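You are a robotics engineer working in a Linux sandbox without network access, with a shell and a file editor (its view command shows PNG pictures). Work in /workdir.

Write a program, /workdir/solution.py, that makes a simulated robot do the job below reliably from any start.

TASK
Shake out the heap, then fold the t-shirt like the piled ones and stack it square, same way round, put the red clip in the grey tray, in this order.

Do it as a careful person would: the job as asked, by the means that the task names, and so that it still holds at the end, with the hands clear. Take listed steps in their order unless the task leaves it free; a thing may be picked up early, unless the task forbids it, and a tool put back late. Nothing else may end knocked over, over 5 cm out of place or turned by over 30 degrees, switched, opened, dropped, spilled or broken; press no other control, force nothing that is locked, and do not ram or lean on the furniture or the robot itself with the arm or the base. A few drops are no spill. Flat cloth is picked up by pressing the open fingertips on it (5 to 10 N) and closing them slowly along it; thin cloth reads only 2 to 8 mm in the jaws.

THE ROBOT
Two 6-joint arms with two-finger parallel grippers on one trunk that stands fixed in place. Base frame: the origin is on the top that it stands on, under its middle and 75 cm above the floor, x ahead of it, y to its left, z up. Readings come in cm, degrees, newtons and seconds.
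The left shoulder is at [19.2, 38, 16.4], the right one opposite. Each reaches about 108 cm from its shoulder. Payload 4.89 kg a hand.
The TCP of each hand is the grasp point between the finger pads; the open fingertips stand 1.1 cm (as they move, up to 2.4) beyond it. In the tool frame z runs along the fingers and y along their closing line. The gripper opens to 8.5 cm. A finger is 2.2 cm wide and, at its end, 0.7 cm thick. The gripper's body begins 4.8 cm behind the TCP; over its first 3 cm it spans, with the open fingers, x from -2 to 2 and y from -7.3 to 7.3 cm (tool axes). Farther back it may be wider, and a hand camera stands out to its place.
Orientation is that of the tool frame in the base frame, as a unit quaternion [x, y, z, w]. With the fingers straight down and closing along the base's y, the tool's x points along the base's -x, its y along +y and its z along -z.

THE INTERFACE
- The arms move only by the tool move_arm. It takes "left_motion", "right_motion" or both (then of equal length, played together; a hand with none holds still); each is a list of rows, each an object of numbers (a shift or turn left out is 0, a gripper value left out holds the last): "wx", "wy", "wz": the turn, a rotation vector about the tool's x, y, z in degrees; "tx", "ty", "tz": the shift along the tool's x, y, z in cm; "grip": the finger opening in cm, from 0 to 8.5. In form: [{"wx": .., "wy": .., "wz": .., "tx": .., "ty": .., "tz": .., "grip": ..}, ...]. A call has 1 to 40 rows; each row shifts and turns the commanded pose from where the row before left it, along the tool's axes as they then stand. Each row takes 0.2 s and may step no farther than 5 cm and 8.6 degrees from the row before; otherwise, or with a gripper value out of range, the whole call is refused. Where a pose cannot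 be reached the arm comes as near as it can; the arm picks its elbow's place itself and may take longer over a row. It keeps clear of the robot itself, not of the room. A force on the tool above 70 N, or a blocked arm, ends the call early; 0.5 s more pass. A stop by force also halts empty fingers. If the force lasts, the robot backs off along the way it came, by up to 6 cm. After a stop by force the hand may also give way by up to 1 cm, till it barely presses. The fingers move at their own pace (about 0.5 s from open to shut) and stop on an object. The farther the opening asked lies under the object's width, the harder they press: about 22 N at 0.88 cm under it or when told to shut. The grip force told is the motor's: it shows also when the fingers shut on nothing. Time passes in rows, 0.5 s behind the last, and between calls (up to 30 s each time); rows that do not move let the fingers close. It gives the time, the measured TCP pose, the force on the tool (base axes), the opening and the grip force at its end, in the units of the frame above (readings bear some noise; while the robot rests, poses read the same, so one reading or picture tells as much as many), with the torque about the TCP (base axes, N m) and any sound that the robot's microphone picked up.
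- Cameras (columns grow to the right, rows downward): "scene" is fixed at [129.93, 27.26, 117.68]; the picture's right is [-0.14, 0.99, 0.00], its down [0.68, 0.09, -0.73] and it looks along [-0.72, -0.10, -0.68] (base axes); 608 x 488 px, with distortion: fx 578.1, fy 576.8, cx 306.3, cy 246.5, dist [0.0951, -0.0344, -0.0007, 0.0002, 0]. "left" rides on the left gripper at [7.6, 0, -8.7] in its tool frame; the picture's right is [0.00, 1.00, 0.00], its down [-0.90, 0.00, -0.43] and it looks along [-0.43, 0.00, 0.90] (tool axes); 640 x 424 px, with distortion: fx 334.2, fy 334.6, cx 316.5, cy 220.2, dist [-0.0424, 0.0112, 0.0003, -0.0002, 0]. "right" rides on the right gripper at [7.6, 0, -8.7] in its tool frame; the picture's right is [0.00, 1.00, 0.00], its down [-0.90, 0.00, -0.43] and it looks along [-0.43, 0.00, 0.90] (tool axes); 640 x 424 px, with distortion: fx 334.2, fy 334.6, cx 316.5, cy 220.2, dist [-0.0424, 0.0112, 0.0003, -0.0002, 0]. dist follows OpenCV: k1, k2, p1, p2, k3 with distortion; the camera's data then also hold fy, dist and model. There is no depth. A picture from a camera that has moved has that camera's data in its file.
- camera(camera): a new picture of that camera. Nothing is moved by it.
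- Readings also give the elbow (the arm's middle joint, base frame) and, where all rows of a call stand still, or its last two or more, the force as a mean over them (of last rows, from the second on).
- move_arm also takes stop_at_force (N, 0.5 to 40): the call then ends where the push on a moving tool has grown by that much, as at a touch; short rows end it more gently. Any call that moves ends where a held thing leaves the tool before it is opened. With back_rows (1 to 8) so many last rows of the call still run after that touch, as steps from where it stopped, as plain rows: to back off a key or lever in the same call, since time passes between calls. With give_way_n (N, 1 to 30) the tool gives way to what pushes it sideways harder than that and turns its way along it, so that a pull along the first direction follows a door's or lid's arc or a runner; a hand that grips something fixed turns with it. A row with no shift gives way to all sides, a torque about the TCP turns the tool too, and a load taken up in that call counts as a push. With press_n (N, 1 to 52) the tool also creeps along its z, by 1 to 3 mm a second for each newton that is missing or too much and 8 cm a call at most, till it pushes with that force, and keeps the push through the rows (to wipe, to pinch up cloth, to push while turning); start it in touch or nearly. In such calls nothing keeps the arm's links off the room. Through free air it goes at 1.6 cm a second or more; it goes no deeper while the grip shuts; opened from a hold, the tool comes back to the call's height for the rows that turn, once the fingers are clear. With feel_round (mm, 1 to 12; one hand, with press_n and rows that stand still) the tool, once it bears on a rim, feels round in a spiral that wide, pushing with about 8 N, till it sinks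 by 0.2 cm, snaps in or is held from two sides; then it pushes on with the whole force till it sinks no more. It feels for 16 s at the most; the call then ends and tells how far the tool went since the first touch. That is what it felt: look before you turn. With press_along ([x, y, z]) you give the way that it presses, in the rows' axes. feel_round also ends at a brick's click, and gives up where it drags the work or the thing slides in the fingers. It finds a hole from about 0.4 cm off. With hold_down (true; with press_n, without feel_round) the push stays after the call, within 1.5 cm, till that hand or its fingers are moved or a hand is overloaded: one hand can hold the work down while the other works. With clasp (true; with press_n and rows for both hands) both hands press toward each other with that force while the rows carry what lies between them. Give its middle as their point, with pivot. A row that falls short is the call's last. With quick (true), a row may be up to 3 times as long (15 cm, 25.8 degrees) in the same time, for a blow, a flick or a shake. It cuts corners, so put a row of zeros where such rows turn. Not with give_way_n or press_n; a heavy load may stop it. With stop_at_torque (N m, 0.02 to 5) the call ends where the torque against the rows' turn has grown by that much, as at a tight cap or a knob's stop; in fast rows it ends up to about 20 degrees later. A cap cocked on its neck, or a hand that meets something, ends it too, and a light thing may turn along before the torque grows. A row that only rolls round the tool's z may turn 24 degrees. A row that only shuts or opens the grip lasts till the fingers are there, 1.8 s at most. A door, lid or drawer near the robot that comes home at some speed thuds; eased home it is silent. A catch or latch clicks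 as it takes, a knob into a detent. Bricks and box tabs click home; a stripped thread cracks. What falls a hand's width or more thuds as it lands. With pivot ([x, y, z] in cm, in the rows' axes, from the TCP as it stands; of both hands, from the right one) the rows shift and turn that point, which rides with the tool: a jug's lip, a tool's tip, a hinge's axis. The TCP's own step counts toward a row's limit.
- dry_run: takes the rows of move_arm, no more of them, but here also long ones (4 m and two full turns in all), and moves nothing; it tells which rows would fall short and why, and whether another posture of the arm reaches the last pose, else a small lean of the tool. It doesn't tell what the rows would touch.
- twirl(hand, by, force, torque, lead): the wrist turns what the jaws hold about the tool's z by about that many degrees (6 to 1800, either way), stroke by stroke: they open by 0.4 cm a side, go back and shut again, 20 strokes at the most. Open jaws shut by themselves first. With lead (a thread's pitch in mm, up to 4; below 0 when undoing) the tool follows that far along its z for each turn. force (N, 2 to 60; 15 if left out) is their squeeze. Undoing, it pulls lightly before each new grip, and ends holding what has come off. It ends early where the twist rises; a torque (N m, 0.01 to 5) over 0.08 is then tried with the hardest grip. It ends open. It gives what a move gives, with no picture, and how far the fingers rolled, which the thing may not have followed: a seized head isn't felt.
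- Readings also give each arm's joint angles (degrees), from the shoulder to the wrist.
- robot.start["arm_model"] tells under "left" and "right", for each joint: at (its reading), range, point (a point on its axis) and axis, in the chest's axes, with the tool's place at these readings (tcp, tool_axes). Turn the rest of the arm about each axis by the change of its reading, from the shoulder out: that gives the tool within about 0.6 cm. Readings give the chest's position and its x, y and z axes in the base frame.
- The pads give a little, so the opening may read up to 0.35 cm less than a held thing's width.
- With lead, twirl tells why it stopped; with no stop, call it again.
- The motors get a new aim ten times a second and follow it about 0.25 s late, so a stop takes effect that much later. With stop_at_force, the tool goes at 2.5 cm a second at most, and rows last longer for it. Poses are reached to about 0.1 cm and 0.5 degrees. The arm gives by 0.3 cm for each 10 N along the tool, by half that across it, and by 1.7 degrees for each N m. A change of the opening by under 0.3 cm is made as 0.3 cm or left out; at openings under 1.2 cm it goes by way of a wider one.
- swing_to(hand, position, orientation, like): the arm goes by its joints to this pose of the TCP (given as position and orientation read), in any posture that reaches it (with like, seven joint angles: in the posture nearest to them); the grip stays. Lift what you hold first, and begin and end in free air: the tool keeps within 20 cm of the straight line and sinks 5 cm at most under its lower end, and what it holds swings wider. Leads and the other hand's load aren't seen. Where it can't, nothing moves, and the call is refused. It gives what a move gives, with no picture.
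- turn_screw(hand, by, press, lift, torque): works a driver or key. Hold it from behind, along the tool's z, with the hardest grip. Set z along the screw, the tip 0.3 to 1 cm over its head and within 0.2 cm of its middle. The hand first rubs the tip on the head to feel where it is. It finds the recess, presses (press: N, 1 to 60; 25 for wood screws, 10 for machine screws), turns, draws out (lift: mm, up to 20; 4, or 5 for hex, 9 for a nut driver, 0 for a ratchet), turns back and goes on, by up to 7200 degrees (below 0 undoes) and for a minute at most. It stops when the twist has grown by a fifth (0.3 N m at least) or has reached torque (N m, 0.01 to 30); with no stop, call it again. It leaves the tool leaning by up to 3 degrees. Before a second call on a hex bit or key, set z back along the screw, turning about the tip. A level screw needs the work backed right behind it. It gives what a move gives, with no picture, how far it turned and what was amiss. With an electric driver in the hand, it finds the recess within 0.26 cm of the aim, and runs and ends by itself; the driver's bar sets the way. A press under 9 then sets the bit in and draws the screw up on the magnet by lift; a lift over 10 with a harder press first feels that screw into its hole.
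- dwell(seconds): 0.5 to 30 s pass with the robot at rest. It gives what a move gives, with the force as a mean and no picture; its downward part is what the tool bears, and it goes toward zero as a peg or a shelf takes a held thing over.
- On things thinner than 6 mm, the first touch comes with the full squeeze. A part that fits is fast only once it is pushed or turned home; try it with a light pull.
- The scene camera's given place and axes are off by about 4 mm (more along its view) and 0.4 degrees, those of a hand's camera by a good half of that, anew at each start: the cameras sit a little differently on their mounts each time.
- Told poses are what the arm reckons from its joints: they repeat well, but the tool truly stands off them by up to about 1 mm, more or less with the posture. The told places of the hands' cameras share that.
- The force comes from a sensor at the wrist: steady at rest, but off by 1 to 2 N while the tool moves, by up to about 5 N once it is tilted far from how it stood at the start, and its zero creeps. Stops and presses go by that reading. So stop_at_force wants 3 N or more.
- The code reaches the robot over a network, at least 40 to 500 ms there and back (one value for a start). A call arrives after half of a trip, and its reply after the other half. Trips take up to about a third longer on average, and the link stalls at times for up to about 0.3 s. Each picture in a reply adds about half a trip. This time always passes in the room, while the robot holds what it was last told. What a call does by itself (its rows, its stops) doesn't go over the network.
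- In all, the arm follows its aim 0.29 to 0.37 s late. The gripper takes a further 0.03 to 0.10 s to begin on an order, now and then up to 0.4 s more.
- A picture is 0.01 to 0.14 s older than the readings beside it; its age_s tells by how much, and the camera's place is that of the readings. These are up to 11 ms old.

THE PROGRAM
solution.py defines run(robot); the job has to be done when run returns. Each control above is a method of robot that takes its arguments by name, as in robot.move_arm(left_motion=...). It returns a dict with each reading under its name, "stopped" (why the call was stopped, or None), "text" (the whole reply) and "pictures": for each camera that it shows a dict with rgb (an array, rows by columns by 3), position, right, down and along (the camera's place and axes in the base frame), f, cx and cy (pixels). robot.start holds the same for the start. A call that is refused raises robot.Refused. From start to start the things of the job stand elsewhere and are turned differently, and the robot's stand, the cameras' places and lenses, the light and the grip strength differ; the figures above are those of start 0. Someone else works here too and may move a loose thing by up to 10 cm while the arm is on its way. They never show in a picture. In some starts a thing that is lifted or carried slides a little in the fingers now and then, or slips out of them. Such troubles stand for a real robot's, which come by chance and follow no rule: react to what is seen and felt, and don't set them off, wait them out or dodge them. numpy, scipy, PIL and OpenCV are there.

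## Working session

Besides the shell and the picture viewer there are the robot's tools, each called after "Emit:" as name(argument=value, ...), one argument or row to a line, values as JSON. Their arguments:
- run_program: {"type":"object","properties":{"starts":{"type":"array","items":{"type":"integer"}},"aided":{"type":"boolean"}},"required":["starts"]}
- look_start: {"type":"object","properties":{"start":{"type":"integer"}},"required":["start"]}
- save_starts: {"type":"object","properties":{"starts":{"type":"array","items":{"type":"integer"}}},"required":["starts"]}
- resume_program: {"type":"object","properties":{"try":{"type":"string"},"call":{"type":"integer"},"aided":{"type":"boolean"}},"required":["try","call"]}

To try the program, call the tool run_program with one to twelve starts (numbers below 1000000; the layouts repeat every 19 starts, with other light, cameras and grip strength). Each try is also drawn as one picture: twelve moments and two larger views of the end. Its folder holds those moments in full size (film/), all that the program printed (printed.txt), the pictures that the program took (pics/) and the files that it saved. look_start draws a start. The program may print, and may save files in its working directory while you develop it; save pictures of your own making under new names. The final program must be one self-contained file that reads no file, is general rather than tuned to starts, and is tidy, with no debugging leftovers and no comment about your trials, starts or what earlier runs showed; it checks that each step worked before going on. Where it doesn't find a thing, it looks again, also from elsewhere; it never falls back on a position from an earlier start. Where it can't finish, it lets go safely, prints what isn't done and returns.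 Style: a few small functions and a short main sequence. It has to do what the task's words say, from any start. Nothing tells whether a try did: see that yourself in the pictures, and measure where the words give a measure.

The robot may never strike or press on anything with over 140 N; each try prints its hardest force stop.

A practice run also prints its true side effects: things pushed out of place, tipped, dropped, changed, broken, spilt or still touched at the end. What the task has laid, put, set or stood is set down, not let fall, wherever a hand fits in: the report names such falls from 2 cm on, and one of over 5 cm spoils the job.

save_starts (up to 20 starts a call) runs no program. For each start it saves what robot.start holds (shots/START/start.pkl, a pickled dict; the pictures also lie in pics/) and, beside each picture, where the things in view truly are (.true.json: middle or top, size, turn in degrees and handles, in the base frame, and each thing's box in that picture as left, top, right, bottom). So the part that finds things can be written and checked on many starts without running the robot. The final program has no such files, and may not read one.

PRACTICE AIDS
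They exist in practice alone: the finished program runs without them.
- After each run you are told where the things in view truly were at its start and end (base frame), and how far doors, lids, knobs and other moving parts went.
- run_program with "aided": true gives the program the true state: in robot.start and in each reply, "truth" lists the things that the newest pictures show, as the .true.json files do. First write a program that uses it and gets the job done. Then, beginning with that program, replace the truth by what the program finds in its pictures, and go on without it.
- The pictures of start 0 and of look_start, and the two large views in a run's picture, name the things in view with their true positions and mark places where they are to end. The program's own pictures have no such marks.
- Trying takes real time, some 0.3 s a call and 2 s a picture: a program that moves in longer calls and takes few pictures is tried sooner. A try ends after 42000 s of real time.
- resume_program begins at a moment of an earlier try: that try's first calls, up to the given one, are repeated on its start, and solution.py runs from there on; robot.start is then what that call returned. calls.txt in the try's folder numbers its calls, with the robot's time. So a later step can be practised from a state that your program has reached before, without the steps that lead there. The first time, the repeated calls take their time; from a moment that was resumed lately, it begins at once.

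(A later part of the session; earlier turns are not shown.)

```bash
cd /workdir/dev && cat find.py survey.py
```

```text
def grid(xs, ys, cell):
    return np.dstack(np.meshgrid(np.arange(*xs, cell), np.arange(*ys, cell), indexing='ij'))


def blobs(mask, least):
    """The connected parts of a mask that have that many cells, largest first."""
    count, labels, stats, _ = cv2.connectedComponentsWithStats(cv2.morphologyEx(mask.astype(np.uint8), cv2.MORPH_OPEN, np.ones((3, 3))))
    return [labels == i for i in sorted(range(1, count), key=lambda i: -stats[i, 4]) if stats[i, 4] >= least]


class Box(NamedTuple):
    middle: np.ndarray
    angle: float
    length: float
    width: float
    top: float = 0.0

    def place(self, s, t):
        return self.middle + s * unit(self.angle) + t * unit(self.angle + 90)

    def distance(self, points):
        """From the rim; below zero inside."""
        d = np.asarray(points) - self.middle
        s, t = abs(d @ unit(self.angle)) - self.length / 2, abs(d @ unit(self.angle + 90)) - self.width / 2
        return np.hypot(np.maximum(s, 0), np.maximum(t, 0)) + np.minimum(np.maximum(s, t), 0)

    def grown(self, by):
        return self._replace(length=self.length + 2 * by, width=self.width + 2 * by)


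def box_round(points):
    middle, (a, b), angle = cv2.minAreaRect(np.float32(points))
    return Box(np.array(middle), (angle + 90 * (b > a) + 90) % 180 - 90, max(a, b), min(a, b))


def garments(picture):
    """Each teal thing that the picture shows in full: its places on the table, and whether it is a folded one."""
    xy = grid((-5, 62), (-70, 95), 0.3)
    rgb = picture.sample(xy, 3.0)
    unseen = cv2.dilate((rgb.max(2) == 0).astype(np.uint8), np.ones((7, 7))) > 0
    for blob in blobs(teal(rgb), 80 / 0.3 ** 2):
        if not (blob & unseen).any():
            box = box_round(xy[blob])
            shade = cv2.GaussianBlur(rgb[..., 1].astype(np.float32), (0, 0), 1.5)[cv2.erode(blob.astype(np.uint8), np.ones((13, 13))) > 0]
            filled = blob.sum() * 0.3 ** 2 / (box.length * box.width)
            yield xy[blob], bool(filled > 0.84 and shade.size and shade.std() < 0.1 * shade.mean())


def pile_in(picture, near, top):
    """The top shirt of the pile, with its angle from the collar to the folded edge."""
    xy = grid((near[0] - 20, near[0] + 20), (near[1] - 20, near[1] + 20), 0.15)
    found = blobs(teal(picture.sample(xy, top - 0.6)), 200 / 0.15 ** 2)
    if not found:
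        return None
    points = xy[found[0]]
    box = box_round(points)
    for _ in range(2):
        s, t = (points - box.middle) @ unit(box.angle), (points - box.middle) @ unit(box.angle + 90)
        cuts = np.linspace(-0.3, 0.3, 9) * box.length
        lo, hi = np.array([(t[abs(s - c) < 0.4].min(), t[abs(s - c) < 0.4].max()) for c in cuts]).T
        slope, shift = np.polyfit(cuts, (lo + hi) / 2, 1)
        box = Box(box.place((s.max() + s.min()) / 2, shift), box.angle + np.degrees(np.arctan(slope)), np.ptp(s), np.median(hi - lo), top)

    def unevenness(sign):
        st = grid((box.length / 2 - 7, box.length / 2 - 1.5), (-5, 5), 0.2)
        shade = picture.sample(box.place(sign * st[..., :1], st[..., 1:]), top)[..., 1].astype(np.float32)
        shade = cv2.GaussianBlur(shade - shade.mean(1, keepdims=True), (0, 0), 2) / shade.mean()
        return (shade - shade.mean(0)).std()
    say('pile ends', round(unevenness(-1), 3), round(unevenness(1), 3))
    return box if unevenness(-1) > unevenness(1) else box._replace(angle=box.angle + 180)


def table_edge(picture):
    """How far ahead the table ends."""
    xy = grid((34, 66), (picture.eye[1] - 16, picture.eye[1] + 16), 0.2)
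    rgb = picture.sample(xy, 0)
    blue = np.ma.median(np.ma.array(rgb[..., 2] / (rgb[..., :2].mean(2) + 1), mask=teal(rgb)), 1)
    blue = blue.filled(blue[:10].mean() if blue[:10].count() else blue.min())
    step = np.convolve(blue, np.r_[np.ones(6), -np.ones(6)], 'valid')
    return float(xy[abs(step).argmax() + 6, 0, 0])


def clip_in(picture):
    xy = grid((picture.eye[0] - 35, picture.eye[0] + 20), (picture.eye[1] - 45, picture.eye[1] + 45), 0.1)
    r, g, b = np.moveaxis(cv2.GaussianBlur(picture.sample(xy, 2.0).astype(np.float32), (0, 0), 1), -1, 0)
    boxes = [box_round(xy[blob]) for blob in blobs((r > 1.9 * g + 4) & (r > 1.9 * b + 4), 500)]
    return next((box for box in boxes if 3 < box.length < 9 and 1.2 < box.width < 5), None)


def tray_in(picture, edge):
    """The grey square with a sharp rim on all four sides."""
    cell, half = 0.25, 4.7
    xy = grid((4, edge), (picture.eye[1] - 40, picture.eye[1] + 40), cell)
    rgb = cv2.GaussianBlur(picture.sample(xy, 3.2).astype(np.float32), (0, 0), 0.8) + 4
    blue = rgb[..., 2] / rgb[..., 0]
    plain = (abs(np.log(rgb[..., 1] / rgb[..., 0])) < 0.2) & (rgb[..., 0] > 0.33 * np.percentile(rgb[..., 0], 90))
    grey = plain & (blue > 1.3 * np.percentile(blue[plain], 25))
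    possible = (xy[..., 0] < edge - half) & (np.linalg.norm(xy - BASE['left'], axis=2) > 11)
    shade = np.log(rgb[..., 0])
    gx, gy = np.gradient(shade)
    k = grid((-8, 8.01), (-8, 8.01), cell)
    best = (0, None)
    for angle in range(0, 90, 3):
        def mean(image, where):
            return cv2.filter2D(image.astype(np.float32), -1, (where / where.sum()).astype(np.float32))
        sides = []
        for a in range(angle, angle + 360, 90):
            out, along = k @ unit(a), k @ unit(a + 90)
            rim = np.minimum(abs(gx * unit(a)[0] + gy * unit(a)[1]), 0.2)
            sides.append(mean(rim, (abs(out - half) < 0.5) & (abs(along) < half - 1)))
        inside = np.maximum(abs(k @ unit(angle)), abs(k @ unit(angle + 90)))
        score = possible * np.min(sides, 0) * np.clip(mean(grey, inside < half) - 0.5 * mean(grey, abs(inside - half - 1.6) < 0.6), 0, 1)
        i = np.unravel_index(score.argmax(), score.shape)
        best = max(best, (score[i], Box(xy[i], angle, 2 * half + 0.6, 2 * half + 0.6)), key=lambda e: e[0])
    say('tray score', round(float(best[0]), 3))
    return best[1] if best[0] > 0.03 else None


def hidden_by(pile, picture, xy, z):
    """The places at height z that the picture shows the pile at."""
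    on_top = picture.eye[:2] + (xy - picture.eye[:2]) * (picture.eye[2] - pile.top) / (picture.eye[2] - z)
    return np.minimum(pile.distance(xy), pile.distance(on_top)) < 1.0


class Outline:
    """The shirt's shape on the table, with s along the angle and t to the left of it."""

    def __init__(self, picture, pile, origin, angle, z=0.4):
        self.origin, self.angle = np.array(origin, float), angle
        st = grid((-12, 55), (-34, 34), 0.2)
        xy = self.place(st[..., :1], st[..., 1:])
        found = blobs(teal(picture.sample(xy, z)) & ~hidden_by(pile, picture, xy, z), 150 / 0.2 ** 2)
        if not found:
            raise Trouble('the shirt is not where it was laid')
        self.s, self.t = st[found[0]].T
        self.area = len(self.s) * 0.2 ** 2

    def place(self, s, t):
        return self.origin + s * unit(self.angle) + t * unit(self.angle + 90)

    def side(self, s, sign):
        """How far the cloth reaches to one side at s."""
        return (sign * self.t[abs(self.s - s) < 0.5]).max(initial=-34)

    def start(self, t):
        """Where the cloth begins at t."""
        return self.s[abs(self.t - t) < 0.5].min(initial=55)


def cornered(picture, pile, shirt):
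    """The outline in the frame of the line between its two near corners."""
    left, right = (np.c_[shirt.s, shirt.t][(k * shirt.t - shirt.s).argmax()] for k in (0.6, -0.6))
    return Outline(picture, pile, shirt.place(*(left + right) / 2), shirt.angle + heading(left - right) - 90)


def squared(picture, pile, origin, angle, stretch, z=0.4):
    """The outline in the frame of its own middle line and near end."""
    for _ in range(2):
        o = Outline(picture, pile, origin, angle, z)
        start = np.median([o.start(t) for t in (-6, -3, 0, 3, 6)])
        s = start + np.linspace(*stretch, 12)
        slope, shift = theilslopes([(o.side(v, 1) - o.side(v, -1)) / 2 for v in s], s, method='joint')[:2]
        origin, angle = o.place(start, shift + slope * start), angle + np.degrees(np.arctan(slope))
    return Outline(picture, pile, origin, angle, z)


def lowest_tip(pictures, top):
    """The point a little above the lowest tip of the cloth that hangs from top, from its silhouettes."""
    cell = 0.4
    cloud = np.stack(np.meshgrid(np.arange(-17, 17, cell), np.arange(-17, 17, cell), np.arange(-58, -10, cell), indexing='ij'), -1) + top
    inside = np.ones(cloud.shape[:3], bool)
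    for picture in pictures:
        mask = cv2.dilate(cv2.morphologyEx(teal(picture.rgb).astype(np.uint8), cv2.MORPH_OPEN, np.ones((3, 3))), np.ones((5, 5)))
        u, v = np.round(picture.project(cloud[inside])).astype(int).T
        inside[inside] = np.pad(mask, 1)[np.clip(v + 1, 0, mask.shape[0] + 1), np.clip(u + 1, 0, mask.shape[1] + 1)]
    labels, count = ndimage.label(inside)
    if not count:
        raise Trouble('no cloth hangs from the hand')
    points = cloud[labels == np.bincount(labels[inside]).argmax()]
    tip = points[points[:, 2].argmin()]
    for rise in (0.4, 1.2, 2.0):
        ring = points[(abs(points[:, 2] - points[:, 2].min() - rise) < 0.3) & (np.linalg.norm(points[:, :2] - tip[:2], axis=1) < 2)]
        tip = ring.mean(0) if len(ring) else tip
    return tip


# ---------------------------------------------------------------- the work place

class Room(NamedTuple):
    edge: float    # x of the table's front edge
    pile: Box
    things: list   # what the fingers keep clear of
    lane: Box      # from the middle of the spread shirt's hem toward its collar
    middle: float  # y of the free part of the table

    def gap(self, points):
        return np.min([thing.distance(points) for thing in self.things], 0)


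PARK = {'left': pose((38, 26), 25, -45), 'right': pose((38, -22), 22, 45)}


def view(arms, xy, z=62, hand='left'):
    """A picture from above, the other hand out of the way."""
    low = arms.aim[hand][2] < 20
    arms.go(**{hand: [PARK[hand]] * int(low) + [overhead(xy, z)], OTHER[hand]: PARK[OTHER[hand]]})
    return arms.look(hand)


def search(arms, find, what, *views):
    for args in views:
        found = find(view(arms, *args))
        if found is not None:
            return found
    raise Trouble(f'{what} was not found')


def measure_pile(arms, near, top):
    views = [((max(near[0] + dx, 32), near[1] + dy), z, 'right') for dx, dy, z in ((4, 0, 48), (7, 4, 55), (7, -8, 55))]
    return search(arms, lambda p: pile_in(p, near, top), 'the pile', *views)


def feel_height(arms, xy):
    lean = (-25, 0)
    arms.go(right=touching(xy, 16, 0, lean, 0))
    arms.go(right=touching(xy, 0.5, 0, lean, 0), options={'stop_at_force': 3})
    top = arms.aim['right'][2] - touching(xy, 0, 0, lean, 0)[2]
    arms.go(right=arms.at('right', (3, 0, 16)))
    return top


def plan(edge, pile, others):
    """Lays the work out so that the shirt, and the fingers at its rim, stay clearest of the things."""
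    room = Room(edge, pile, [pile.grown(3.0)] + [thing.grown(0.7) for thing in others], None, 0)

    def crowding(points):
        return (np.maximum(0.8 - room.gap(points), 0) ** 2).sum()

    def lane_cost(lane):
        pinches = np.array([lane.place(s, t) for s in (1, 3, 29.5, 31.5) for t in (-21.5, 21.5)])
        return crowding(pinches) + np.maximum(pinches[:, 0] + 3 - edge, 0).sum() + 0.1 * abs(lane.middle[1] - 9) + 0.3 * lane.angle
    lane = min((Box(np.array([HEM_X + 0.2 * angle, y]), angle, 0, 0) for y in np.arange(6, 13.1, 0.5) for angle in range(8)), key=lane_cost)
    rim = np.array([(x, t) for x in range(16, 28, 2) for t in (-17, 17)] + [(edge - d, t) for d in (3, 6, 9) for t in (-23, 23)])
    return room._replace(lane=lane, middle=min(np.arange(6, 19.1, 0.5), key=lambda y: crowding(rim + (0, y)) + 0.1 * abs(y - 9)))


def survey(arms):
    arms.go(**{h: np.r_[max(arms.aim[h][0], 38), np.clip(arms.aim[h][1], *span), 32, 0, 0, 0, np.nan]
               for h, span in (('left', (26, 58)), ('right', (-40, -22)))})
    picture = view(arms, (38, 32))
    edge = table_edge(picture)
    things = [box for box in (tray_in(picture, edge), clip_in(picture)) if box]
    near = search(arms, lambda p: next((xy.mean(0) for xy, folded in garments(p) if folded), None), 'the pile',
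                  ((36, -22), 55, 'right'), ((40, -42), 60, 'right'), ((38, 10),), ((38, 50),))
    pile = measure_pile(arms, near, feel_height(arms, near))
    room = plan(edge, pile, things)
    say('room', round(edge, 1), pile.middle.round(1), np.round(pile[1:], 1), room.lane[:2], room.middle)
    return room
```

```bash
cd /workdir/dev && cat grip.py spread.py
```

```text
# ---------------------------------------------------------------- taking and laying cloth

class Hold(NamedTuple):
    """A pinch: the inner finger's place, the way to the outer one, the tool's yaw and lean; and where it is carried."""
    spot: np.ndarray
    out: np.ndarray
    yaw: float
    lean: np.ndarray
    travel: np.ndarray = None
    z: float = 0.0

    def fingers(self, grip, z):
        return touching(self.spot + self.out * grip / 2, z, self.yaw, self.lean, grip)


def level_hold(hand, spot, out, yaw, **carry):
    """A pinch with both fingertips on the table, leaning no more than the elbow needs."""
    holds = [Hold(spot, out, yaw, sign * deg * unit(yaw), **carry) for deg in range(0, 46, 2) for sign in (1, -1)]
    return next((k for k in holds if all(elbow_room(hand, k.fingers(4, z)) >= 0 for z in (0, 8))), holds[0])


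def pinch(arms, holds, opening=4.0, height=0.0):
    """Presses the open fingertips on the cloth and draws the outer one to the inner one."""
    for attempt in range(3):
        arms.go(**{h: k.fingers(opening, height + 5) for h, k in holds.items()})
        free = {h: arms.force(h)[2] for h in holds}
        arms.go(**{h: [k.fingers(opening, height + z) for z in (2, 0.7, 0.1)] for h, k in holds.items()})
        sink = {h: np.clip((6 + 3 * attempt - arms.force(h)[2] + free[h]) / 30, 0, 0.5) for h in holds}
        arms.go(**{h: [k.fingers(opening * f, height + 0.1 - sink[h]) for f in (1, 0.75, 0.5, 0.25, 0, 0)] for h, k in holds.items()})
        holds = {h: k._replace(spot=k.spot - 0.7 * k.out) for h, k in holds.items() if not arms.holds(h) or arms.width(h) < 0.15}
        if not holds:
            return
        arms.go(**{h: arms.at(h, (0, 0, 3), opening) for h in holds})
    raise Trouble('the fingers did not get the cloth')


def check_held(arms, *hands):
    if not all(map(arms.holds, hands or HANDS)):
        raise Trouble('the cloth slipped out')


def let_go(arms, **away):
    """Opens and draws off, so that the held edge falls the way given."""
    steps = ((0.3, 0.2, 1.5), (0.8, 0.5, 3), (1.6, 1.2, 3), (3, 4, 3), (3, 8, 3))
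    arms.go(**{h: [arms.at(h, (*(d * u), up), grip) for d, up, grip in steps] for h, u in away.items()})


def keep_off(room, hold_at, t, limit):
    """The hold nearest to t, on the way to the limit, whose fingers come down clear of the other things."""
    holds = [hold_at(v) for v in np.linspace(t, limit, 13)]
    return max(holds, key=lambda k: min(1.2, room.gap([k.spot, k.spot + 4 * k.out]).min()))


def take_edge(arms, room, shirt, t_left, t_right, facing=None):
    """Pinches the near edge of the outline at two places and returns half their distance."""
    facing = shirt.angle if facing is None else facing
    inset = max(2.3, NEAREST - shirt.place(shirt.start(t_right), t_right)[0])

    def hold(hand, t):
        return level_hold(hand, shirt.place(shirt.start(t) + inset, t), -unit(shirt.angle), facing - 90 * SIDE[hand])
    holds = {h: keep_off(room, lambda v: hold(h, v), t, t + 6 * np.sign(t_left + t_right - 2 * t)) for h, t in zip(HANDS, (t_left, t_right))}
    if norm(holds['left'].lean) > 30:
        holds['right'] = holds['right']._replace(lean=0.25 * holds['left'].lean)
    arms.go(**{h: [np.r_[PARK[h][:3], k.yaw, 0, 0, 4], k.fingers(4, 9)] for h, k in holds.items()})
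    pinch(arms, holds)
    return norm(holds['left'].spot - holds['right'].spot) / 2


# ---------------------------------------------------------------- shaking out

def hanger(room, hand):
    return pose((room.edge - 8, room.lane.middle[1]), 68, -90 * SIDE[hand], (0, -45 * SIDE[hand]))


def level(hand, xy, z, swing=0, back=0, grip=np.nan):
    """The hand nearly level, pointing at (xy, z) from its own side."""
    yaw = -SIDE[hand] * (90 + swing)
    return pose(xy - back * unit(yaw), z, yaw, (90 - EYE_TILT) * unit(yaw), grip)


def shirt_in(picture, pile):
    xy = grid((-5, 62), (-70, 95), 0.3)
    found = blobs(teal(picture.sample(xy, 3.0)) & ~hidden_by(pile, picture, xy, 3.0), 100 / 0.3 ** 2)
    if found:
        depth = cv2.distanceTransform(found[0].astype(np.uint8), cv2.DIST_L2, 5)
        return xy[depth > 0.9 * depth.max()].mean(0), found[0].sum() * 0.3 ** 2


def lift_heap(arms, room):
    """Takes the shirt anywhere with the left hand and hangs it up."""
    def find(picture):
        return shirt_in(picture, room.pile)
    for attempt in range(4):
        near = search(arms, find, 'the shirt', ((38, 28),), ((38, 0),), ((38, 55),))[0]
        xy, area = search(arms, find, 'the shirt', ((max(near[0] + 3, 36), min(near[1], 56)), 52), ((38, 28),))
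        hold = Hold(xy - 2 * unit(45), unit(45), -45, np.array([0, np.clip(xy[1] - 45, 0, 22)]))
        arms.go(left=hold.fingers(4, 17))
        if area < 480 and attempt < 2:
            z = 5.5 - 3 * attempt
            arms.go(left=[hold.fingers(4, z)] + [touching(xy, z - dz, hold.yaw, hold.lean, grip) for dz, grip in ((0, 3), (0.4, 1.5), (0, 0))] + [touching(xy, z, hold.yaw, hold.lean, 0) * np.r_[np.ones(6), np.nan]])
        else:
            pinch(arms, {'left': hold}, height=0.2)
        arms.go(left=arms.at('left', (0, 0, 14)))
        if arms.holds('left'):
            top = hanger(room, 'left')
            arms.go(left=[pose(((xy[0] + 46) / 2, min(xy[1], 58)), 44, -70), pose((46, (xy[1] + top[1]) / 2), 56, -90), top],
                    right=[pose((46, -28), 32, 90), level('right', top[:2], 38, 40, 18, 7)])
            return check_held(arms, 'left')
    raise Trouble('the heap could not be taken')


def take_lowest(arms, hand, drop):
    """Takes the lowest tip of what the other hand holds; returns the length of cloth between the hands."""
    top = arms.aim[OTHER[hand]][:3]
    for _ in range(3):
        pictures = []
        for swing in (40, 20, 0):
            arms.go(**{hand: level(hand, top[:2], top[2] - drop, swing, 18, 7)})
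            pictures.append(arms.look(hand))
        check_held(arms, OTHER[hand])
        tip = lowest_tip(pictures, top)
        say('tip', tip.round(1), round(norm(top - tip), 1))
        arms.go(**{hand: [level(hand, tip[:2], tip[2] + dz, 0, back, grip) for dz, back, grip in
                          ((-5, 7, 5.5), (-5, -1.8, 5.5), (-1.2, -1.8, 5.5), (-0.8, -1.8, 3), (-0.4, -1.8, 0), (-0.4, -1.8, np.nan))]})
        if arms.holds(hand):
            return norm(top - tip)
        drop = top[2] - tip[2]
        arms.go(**{hand: level(hand, tip[:2], tip[2] - 5, 0, 8, 7)})
    raise Trouble('the hanging tip could not be taken')


def hand_over(arms, room, taker, length):
    """Raises the tip just taken; the other hand comes down beside it and lets go."""
    giver, low, high = OTHER[taker], arms.at(taker), hanger(room, taker)
    ways = {taker: [], giver: []}
    for f, a in ((0.25, 45), (0.6, 90), (1, 125)):
        ways[taker].append(low + (high - low) * f)
        ways[giver].append(np.r_[ways[taker][-1][:3] + max(0.75 * length, 14) * np.r_[0, SIDE[giver] * unit(a)[1], unit(a)[0]], hanger(room, giver)[3:]])
    arms.go(**ways)
    away = np.array([0, SIDE[giver], 1.0])
    arms.go(**{giver: [arms.at(giver, d * away, 7) for d in (0.3, 0.6, 0.9, 5)] + [arms.at(giver, (10, 8 * SIDE[giver], 0))]})
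    check_held(arms, taker)


def take_two_ends(arms, room):
    """From the heap to two far ends of the shirt, held level; returns half their distance."""
    lift_heap(arms, room)
    hand, length = 'right', take_lowest(arms, 'right', 25)
    for _ in range(3):
        hand_over(arms, room, hand, length)
        hand = OTHER[hand]
        length = take_lowest(arms, hand, 42)
        if length > 38:
            break
    start = {h: arms.at(h) for h in HANDS}
    end = pair(np.array([room.edge - 12, room.lane.middle[1]]), 48, 0, length / 2, inward=25)
    ways = {h: [start[h] + (end[h] - start[h]) * f for f in (1 / 3, 2 / 3, 1)] for h in HANDS}
    for a, b in zip(*(ways[h][:2] for h in HANDS)):
        gap = (a - b)[:3] * (0.85 * length / norm((a - b)[:3]) - 1) / 2
        a[:3] += gap
        b[:3] -= gap
    arms.go(**ways)
    return length / 2


def shake(arms):
    arms.play({h: [arms.at(h, (0, 0, dz)) for dz in (0, -10, -10, 0, 0, -10, -10, 0, 0, 0)] for h in HANDS}, quick=True)
    check_held(arms)


def lay_forward(arms, room, half):
    """Shakes the shirt and lays it so that what hangs lowest lies nearest to the robot."""
    def at(x, z, ahead, inward=10):
        return pair(np.array([x, room.middle]), z, 0, half, ahead, inward=inward)
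    near = 13 + 0.5 * max(room.middle - 12, 0)
    arms.together(at(room.edge - 12, 48, 0, 25))
    shake(arms)
    arms.together(at(near, 44, -30), at(near, 39, -30), at(room.edge - 12, 24, -10), at(room.edge - 3.5, 4, 0), at(room.edge - 3.5, 2.5, 0))
    let_go(arms, **{h: np.array([0.2, 0.5 * SIDE[h]]) for h in HANDS})
    return view(arms, (38, room.middle))


def is_hem(shirt, slack):
    """Whether the near edge is straight and has two square corners; slack allows for wrinkles."""
    half = (shirt.side(2, 1) + shirt.side(2, -1)) / 2
    ends = [shirt.start(t) for t in np.linspace(2 - half, half - 2, 5)]
    sides = [(shirt.side(s, sign) - half) / (1.2 + slack * s) for s in (2, 5, 8, 11) for sign in (1, -1)]
    say('hem', shirt.origin.round(1), round(shirt.angle, 1), round(half, 1), np.round(ends, 1), round(np.abs(sides).max(), 2), 'reach', round(shirt.t.min(), 1), round(shirt.t.max(), 1), round(shirt.s.max(), 1), round(shirt.area))
    return 14.5 - 6 * slack < half < 17 and np.abs(ends).max() < 1.7 and np.abs(sides).max() < 1


def take_hem(arms, room, shirt, facing=None):
    ends = (shirt.side(3, 1) - 1.7, 1.7 - shirt.side(3, -1))
    return take_edge(arms, room, shirt, *(ends if facing is None else ends[::-1]), facing) + 0.2


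def take_sleeves(arms, room, shirt, tip=None):
    """Takes the two outer ends or, if a sleeve lies nearest at t = tip, that one and the end across from it."""
    left, right = shirt.t.max() - 2.5, shirt.t.min() + 2.5
    ends = (left, right) if tip is None else (tip, right) if tip > (left + right) / 2 else (left, tip)
    half = take_edge(arms, room, shirt, *ends)
    arms.go(**{h: arms.at(h, (0, 0, 15)) for h in HANDS})
    return min(half, 21)


def find_hem(arms, room, half):
    """From two far ends in the hands to the two corners of the hem."""
    for lays_left in (3, 2, 1, 0):
        picture = lay_forward(arms, room, half)
        shirt = Outline(picture, room.pile, (10, room.middle), 0)
        hem = cornered(picture, room.pile, shirt)
        if is_hem(hem, 0.18) and abs(hem.angle) < 35:
            return take_hem(arms, room, hem)
        if lays_left:
            by_sleeves = is_body(squared(picture, room.pile, shirt.origin, 0, (6, 13)), (7, 10, 13), 0.05)
            half = take_sleeves(arms, room, shirt, None if by_sleeves else shirt.t[shirt.s < shirt.s.min() + 2].mean())
    raise Trouble('the hem did not come to lie open')


def lay_by_hem(arms, room, half):
    """Shakes the shirt and draws it in over the table's edge, which smooths the sleeves and the collar."""
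    lane, edge = room.lane, room.edge - room.lane.middle[0]

    def at(s, z):
        return pair(lane.place(s, 0), z, lane.angle, half, inward=0)
    arms.together(at(edge - 14, 25), at(edge - 9, 53))
    shake(arms)
    arms.together(at(edge + 7, 44), at(edge + 7, 25), at(edge - 2, 10), at(6.5, 6.5), at(2.1, 3), at(1.7, 2))
    check_held(arms)
    let_go(arms, **{h: -0.6 * unit(lane.angle) for h in HANDS})
    arms.go(**{h: arms.at(h, (14, 0, 6)) for h in HANDS})
    return squared(view(arms, (38, lane.middle[1])), room.pile, lane.middle, lane.angle, (3, 20))


def turn_round(arms, room, half):
    """Puts the hem down a quarter turn round, changes hands, and turns on."""
    x, y = min(30.5, room.edge - 17.3), room.lane.middle[1]

    def at(y, z, angle):
        return pair(np.array([x, y]), z, angle, half)
    arms.together(at(y, 22, 0), at(y, 37, 0), at(15, 37, 45), at(19, 35, 90))
    arms.together(at(23, 19, 90), at(8, 2, 90), step=3.5)
    let_go(arms, **{h: np.array([0, -0.6]) for h in HANDS})
    picture = view(arms, (38, 12))
    hem = cornered(picture, room.pile, Outline(picture, room.pile, (x, 5), 90))
    if not is_hem(hem, 0.3):
        raise Trouble('the hem did not stay open')
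    half = take_hem(arms, room, hem, facing=hem.angle - 180)
    arms.together(at(12, 15, -90), at(13, 36, -90), at(12, 38, -45), at(y, 38, 0))
    return half


def lies_flat(shirt, room):
    return (is_body(shirt, range(7, 22, 2), 0) and is_hem(shirt, 0) and abs(shirt.angle - room.lane.angle) < 7
            and min(shirt.t.max(), -shirt.t.min()) > 17.5 and shirt.s.max() > min(41, room.edge + 1.5 - shirt.origin[0]))


def front_is_up(arms, room, shirt):
    y = shirt.place(40, 0)[1]
    arms.go(left=[pose((50, y + 14), 36, -90), overhead((room.edge + 17, y), 25, -170, 35)])
    picture = arms.look('left')
    say('face', TRUE_FRONT[0], shirt.origin.round(2).tolist(), round(shirt.angle, 2))
    arms.go(left=pose((46, y + 14), 28, -70))
    return FORCE.pop() or TRUE_FRONT[0]


def spread_out(arms, room):
    """From the heap to a shirt that lies flat, its back up and its hem toward the robot."""
    half = find_hem(arms, room, take_two_ends(arms, room))
    for _ in range(6):
        shirt = lay_by_hem(arms, room, half)
        if not lies_flat(shirt, room):
            half = find_hem(arms, room, take_sleeves(arms, room, shirt))
        elif front_is_up(arms, room, shirt):
            half = turn_round(arms, room, take_hem(arms, room, shirt))
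        else:
            return shirt
    raise Trouble('the shirt did not come to lie flat')
```

```bash
cd /workdir/dev && cat fold.py clip.py main.py debug.py; cat t6.py
```

```text
# ---------------------------------------------------------------- folding and stacking

def turn_over(arms, roll, holds):
    """Pinches an edge with both hands and carries it over in a low arc."""
    pinch(arms, holds)
    ways = {h: unit(heading(k.travel)) for h, k in holds.items()}
    arms.go(**{h: [touching(k.spot + k.travel * (1 - np.cos(np.pi * f)) / 2, 0.38 * norm(k.travel) * np.sin(np.pi * f) + k.z * f,
                            k.yaw, k.lean - roll * f * ways[h], 0) for f in np.linspace(0, 1, 9)[1:]] for h, k in holds.items()})
    let_go(arms, **ways)


def fold_side(arms, room, shirt, sign, half):
    """Turns one side over along the line half from the middle: one hand at the hem, one at the sleeve."""
    near = 'left' if sign > 0 else 'right'
    far = OTHER[near]

    def hold(hand, s, t, spare, z):
        spot, out = shirt.place(s, sign * t), sign * unit(shirt.angle + 90)
        yaw = -20 if (hand, sign) == ('left', 1) else shirt.angle
        lean = -np.clip(90 - 3 * norm(spot + 2 * out - BASE[hand]), 16, 46) * unit(yaw)
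        return Hold(spot, sign * unit(yaw + 90), yaw, lean, -(2 * (t - half) - spare) * out, z)
    cuff = np.clip(shirt.s[sign * shirt.t > (sign * shirt.t).max() - 3.5].mean(), 29.5, 31.5)
    reach = 33.5 - sign * shirt.place(cuff, 0)[1]
    holds = {near: hold(near, 2.2, shirt.side(3, sign) - 2, 0, 1.0),
             far: keep_off(room, lambda t: hold(far, cuff, t, 1, 1.6), max(16, min(shirt.side(cuff, sign) - 2.3, 19.5, reach)), 16)}

    def over(hand, s, t, z):
        return pose(shirt.place(s, sign * t), z, holds[hand].yaw, holds[hand].lean)
    aside = {near: over(near, 20, 14, 17), far: over(far, 39, -16, 15)}
    arms.go(**{near: [aside[near], holds[near].fingers(4, 8)], far: aside[far]})
    arms.go(**{far: [over(far, 38, 12, 10), holds[far].fingers(4, 8)]})
    turn_over(arms, 30, holds)
    arms.go(**{far: [over(far, 39, 0, 10), aside[far]]})
    arms.go(**{near: aside[near]})


def fold_half(arms, shirt, crease):
    """Turns the hem end over along the line crease from the hem."""
    u = unit(shirt.angle)
    s = 2.5 + max(0, NEAREST - shirt.place(2.5, -7)[0])
    holds = {h: level_hold(h, shirt.place(s, SIDE[h] * 7), -u, shirt.angle - 90 * SIDE[h], travel=(2 * (crease - s) - 1) * u, z=2.2) for h in HANDS}
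    holds['right'] = holds['right']._replace(lean=0.75 * holds['left'].lean)
    arms.together(pair(shirt.place(20, 0), 18, shirt.angle, 12), {h: k.fingers(4, 8) for h, k in holds.items()})
    turn_over(arms, 45, holds)


def fold(arms, room, shirt):
    """Returns the folded shirt's outline, from its folded edge on, and the length of its hem half."""
    half = room.pile.width / 2 - 0.1
    fold_side(arms, room, shirt, -1, half)
    fold_side(arms, room, shirt, 1, half)
    strip = squared(view(arms, (38, room.lane.middle[1])), room.pile, shirt.origin, shirt.angle, (3, 32), 0.8)
    sides = [strip.side(s, sign) for s in range(2, 35, 4) for sign in (1, -1)]
    say('strip', strip.origin.round(1), round(strip.angle, 1), np.round(sides, 1).tolist(), round(strip.t.min(), 1), round(strip.t.max(), 1))
    if min(sides) < half - 1.5 or abs(strip.t).max() > half + 1.8:
        raise Trouble('the sides did not fold straight')
    fold_half(arms, strip, LENGTH - room.pile.length + 0.7)
    bundle = squared(view(arms, (38, room.lane.middle[1])), room.pile, strip.place(20, 0), strip.angle, (2, 12), 1.2)
    crease = (bundle.origin - shirt.origin) @ unit(shirt.angle)
    say('bundle', bundle.origin.round(1), round(bundle.angle, 1), round(crease, 1), round(bundle.t.min(), 1), round(bundle.t.max(), 1), round(bundle.s.max(), 1), [round(bundle.start(t), 1) for t in (-6, 0, 6)])
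    if abs(LENGTH - crease - room.pile.length - 0.5) > 2 or abs(bundle.t).max() > half + 2.2:
        raise Trouble('the shirt did not fold to the size of the pile')
    return bundle, crease


def stack(arms, room, bundle, crease):
    """Hangs the bundle from its folded edge and draws it over the near edge of the pile."""
    pile = measure_pile(arms, room.pile.middle, room.pile.top)
    u, v = unit(bundle.angle), unit(bundle.angle + 90)
    holds = {h: Hold(bundle.place(bundle.start(SIDE[h] * 6.2) + 3.2, SIDE[h] * 6.2), -u, bundle.angle - 90 * SIDE[h], 12 * u - SIDE[h] * 4 * v) for h in HANDS}
    arms.together(pair(bundle.place(4, 0), 22, bundle.angle, 12), {h: k.fingers(5.5, 9) for h, k in holds.items()})
    pinch(arms, holds, 5.5)
    arms.together(*(pair(bundle.place(s, 0), z, bundle.angle, 6.2, ahead) for s, z, ahead in ((5, 8, 6), (12, 22, -10), (12, 31, -25))))
    check_held(arms)

    def at(d, up, ahead, aside):
        return pair(pile.place(d - pile.length / 2, 0.4), pile.top + up, pile.angle, 6.2, ahead, aside)
    hem = crease - 4.6
    arms.together(at(8, 26, -40, -10), at(-2.3, 26, -48, -20), at(-2.3, hem, -48, -20))
    arms.together(at(3, hem - 0.4, -45, -12), at(10, 11, -42, 0), at(16, 5, -40, 0), at(pile.length - 2.1, 1.3, -40, 0), step=3.5)
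    check_held(arms)
    let_go(arms, **{h: unit(pile.angle) for h in HANDS})
    arms.go(left=PARK['left'])
    picture = view(arms, (max(pile.middle[0] + 4, 32), pile.middle[1]), 48, 'right')
    xy = grid((pile.middle[0] - 22, pile.middle[0] + 22), (pile.middle[1] - 22, pile.middle[1] + 22), 0.15)
    points = xy[blobs(teal(picture.sample(xy, pile.top + 0.6)), 1)[0]] - pile.middle
    s, t = points @ unit(pile.angle), points @ unit(pile.angle + 90)
    say('beyond', np.round([-s.min() - pile.length / 2, s.max() - pile.length / 2, -t.min() - pile.width / 2, t.max() - pile.width / 2], 1))


# ---------------------------------------------------------------- the clip

SEARCH_VIEWS = (((40, 48), 48), ((38, 28),), ((42, 58), 56), ((38, 0),))


def hover(arms, find, box, place):
    """Goes to place(box) and looks again from there, until the thing is seen where it was aimed at."""
    for _ in range(4):
        arms.go(left=place(box))
        seen = find(arms.look('left'))
        if seen is None:
            raise Trouble('a thing went out of sight')
        moved, box = norm(seen.middle - box.middle), seen
        if moved < 0.8:
            break
    return box


def move_clip(arms, room, clip, tray):
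    def outward(box):
        return heading(box.middle - BASE['left'])

    def tool_at(xy, z, yaw, grip=np.nan):
        return np.r_[touching(xy, z, yaw, -lean * unit(yaw), 3)[:6], grip]

    def across(box, z, grip=4.2):
        yaws = sorted((box.angle + k for k in (-180, 0, 180)), key=lambda a: abs(a - outward(box) + 20))[:2]
        return next((q for q in (tool_at(box.middle, z, a, grip) for a in yaws) if elbow_room('left', q) >= 0), tool_at(box.middle, z, yaws[0], grip))
    lean = np.clip(75 - 3 * norm(tray.middle - BASE['left']), 20, 40)
    clip = hover(arms, clip_in, clip, lambda box: across(box, 9))
    arms.go(left=[across(clip, 9), across(clip, 4.2)])
    arms.go(left=across(clip, 0.9), options={'stop_at_force': 6})
    low = arms.aim['left'][2] < across(clip, 1.6)[2]
    arms.go(left=[arms.at('left', (0, 0, 0.02 * i), clip.width - 1 if low else 4.2) for i in range(3)])
    arms.go(left=arms.at('left', (0, 0, 9)))
    say('clip', clip, low, arms.width('left'), arms.last['left_grasp_force'])
    if not low or arms.width('left') < clip.width - 0.8:
        raise Trouble('the clip was not gripped')
    tray = hover(arms, lambda p: tray_in(p, room.edge), tray, lambda box: tool_at(box.middle + 5 * unit(outward(box)), 13, outward(box)))
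    arms.go(left=[tool_at(tray.middle, z, outward(tray)) for z in (7, 3.5)])
    arms.go(left=tool_at(tray.middle, 0, outward(tray)), options={'stop_at_force': 3})
    arms.go(left=[arms.at('left', (0, 0, up), arms.width('left') + 1.2) for up in (0.05, 0.1, 0.15, 4, 12)])


def stow_clip(arms, room):
    def both(picture):
        clip, tray = clip_in(picture), tray_in(picture, room.edge)
        return (clip, tray) if clip and tray else None
    for attempt in range(5):
        clip, tray = search(arms, both, 'the clip or the tray', *SEARCH_VIEWS)
        say('clip and tray', clip, tray)
        if tray.distance(clip.middle) < -2.5:
            return
        try:
            if attempt < 4:
                move_clip(arms, room, clip, tray)
        except Trouble as trouble:
            say('trouble', trouble)
            put_down(arms, room)
    raise Trouble('the clip did not stay in the tray')


# ---------------------------------------------------------------- the job

def put_down(arms, room):
    """Lowers whatever is held onto the free part of the table, opens and clears the hands."""
    hands = [h for h in HANDS if 0.08 < arms.width(h) and arms.last[h + '_grasp_force'] > 3 and arms.aim[h][2] > 5]
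    with suppress(Trouble):
        arms.go(**{h: arms.at(h, (0, 0, max(0, 14 - arms.aim[h][2]))) for h in hands or HANDS})
        if hands:
            half = np.clip(norm((arms.aim['left'] - arms.aim['right'])[:3]) / 2, 7, 14) if len(hands) == 2 else 0
            spot = np.array([room.edge - 18, room.middle])
            arms.go(**{h: [pair(spot, z, 0, half)[h] for z in (np.clip(arms.aim[h][2], 14, 40), 4)] if h in hands else PARK[h] for h in HANDS})
            arms.go(**{h: arms.at(h, (0, 0, -3.5)) for h in hands}, options={'stop_at_force': 4})
    with suppress(Trouble):
        arms.go(**{h: [arms.at(h, (0, 0, up), 5) for up in (0.3, 0.6, 0.9, max(1, 16 - arms.aim[h][2]))] for h in HANDS})
    for by in ((0, 0, 0), (8, 0, 0), (0, 0, 10), (8, 0, -5)):
        for hand in sorted(HANDS, key=lambda h: -arms.aim[h][0]):
            with suppress(Trouble):
                if norm(arms.aim[hand][:3] - PARK[hand][:3]) > 1:
                    arms.go(**{hand: [arms.at(hand, by), PARK[hand]]})


def do_shirt(arms, room):
    for attempt in range(ATTEMPTS):
        try:
            return stack(arms, room, *fold(arms, room, spread_out(arms, room)))
        except Trouble as trouble:
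            print('Shirt:', trouble)
            say('TROUBLE', trouble)
            put_down(arms, room)
    raise Trouble('the shirt is not folded and stacked')


def run(robot):
    arms = Arms(Logged(robot))
    room = survey(arms)
    try:
        do_shirt(arms, room)
    except Trouble as trouble:
        print('Not done:', trouble)
    try:
        stow_clip(arms, room)
    except Trouble as trouble:
        print('Not done:', trouble)
    put_down(arms, room)

import time
def say(*a):
    with open('log.txt', 'a') as f: print(*a, file=f)

TRUE_FRONT = [False]; FORCE = [False] * 9 + [True]
class Logged:
    def __init__(s, r): s.r, s.start, s.n = r, r.start, 0
    def __getattr__(s, name):
        def call(**kw):
            t = time.time(); L = getattr(s.r, name)(**kw); s.n += 1
            if name == 'dry_run': return L
            if name == 'camera':
                T = [th for th in L.get('truth', []) if th.get('name') == 'teal t-shirt' and 'own_corners' in th]
                for th in T: TRUE_FRONT[0] = th['own_corners'][0][1] > th['own_corners'][1][1]
                say(f"[{s.n}] look {kw['camera']}", *[str([np.round(th['own_corners']).astype(int).tolist(), th['lies_open']]).replace(' ', '') for th in T])
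                return L
            hs = [h for h in HANDS if h + '_motion' in kw]
            bad = [l for l in L['text'].split('\n') if 'out of reach' in l]
            say(f"[{s.n}] t={L['time']:.0f}", *[f"{h[0].upper()}{','.join(f'{v:.1f}' for v in L[h+'_position'])} F{L[h+'_wrist_force'][2]:.0f} w{L[h+'_width']:.2f}" for h in hs], (L['stopped'] or '')[:90], *[b[:10] + b[55:] for b in bad])
            return L
        return call

def dry(a, **qs):
    m = {}
    for h, q in qs.items():
        path = subdivide({h: [a.aim[h]] + (list(q) if np.ndim(q) == 2 else [q])}, 15, 40)[h]
        m[h + '_motion'] = [row(tool(p), tool(r), r[6]) for p, r in zip(path, path[1:])]
    n = max(map(len, m.values())); m = {k: v + [{'tx': 0.0}] * (n - len(v)) for k, v in m.items()}
    t = a.robot.dry_run(**m)['text']
    return 'ok' if 'every row is in reach' in t else f'n={n} ' + t[t.find('row'):][:90].replace('\n', ' ')
exec(open('sim.py').read())
import pickle
def darkest_line(dark):
    total = np.zeros(len(dark))
    for column in dark.T:
        total = ndimage.maximum_filter1d(total, 3) + column
    return total.max() / dark.shape[1]
def score(picture, shirt):
    st = grid((22, 48), (-3.5, 3.5), 0.1)
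    rgb = picture.sample(shirt.place(st[..., :1], st[..., 1:]), 0.3)
    neck = int(np.median(blobs(teal(rgb),1)[0].sum(0)))
    shade = cv2.GaussianBlur(np.log(rgb[..., 1] + 4.0), (0, 0), sigmaX=3, sigmaY=1.2)
    dark = cv2.GaussianBlur(shade, (0, 0), sigmaX=0.1, sigmaY=5) - shade
    return [darkest_line(dark[max(0,neck - b):neck - a]) for a, b in ((5,26),(29, 85), (90, 146))], neck
for f,front,v in sorted(pickle.load(open('faces.pkl','rb')),key=lambda e:e[1]):
    b,n=score(load(f),Box(np.array(v[:2]),v[2],0,0)); print(f[8:19],front,np.round(np.array(b)*1000),round(b[1]/b[2],2),round(b[1]/b[0],2),22+n/10)
```

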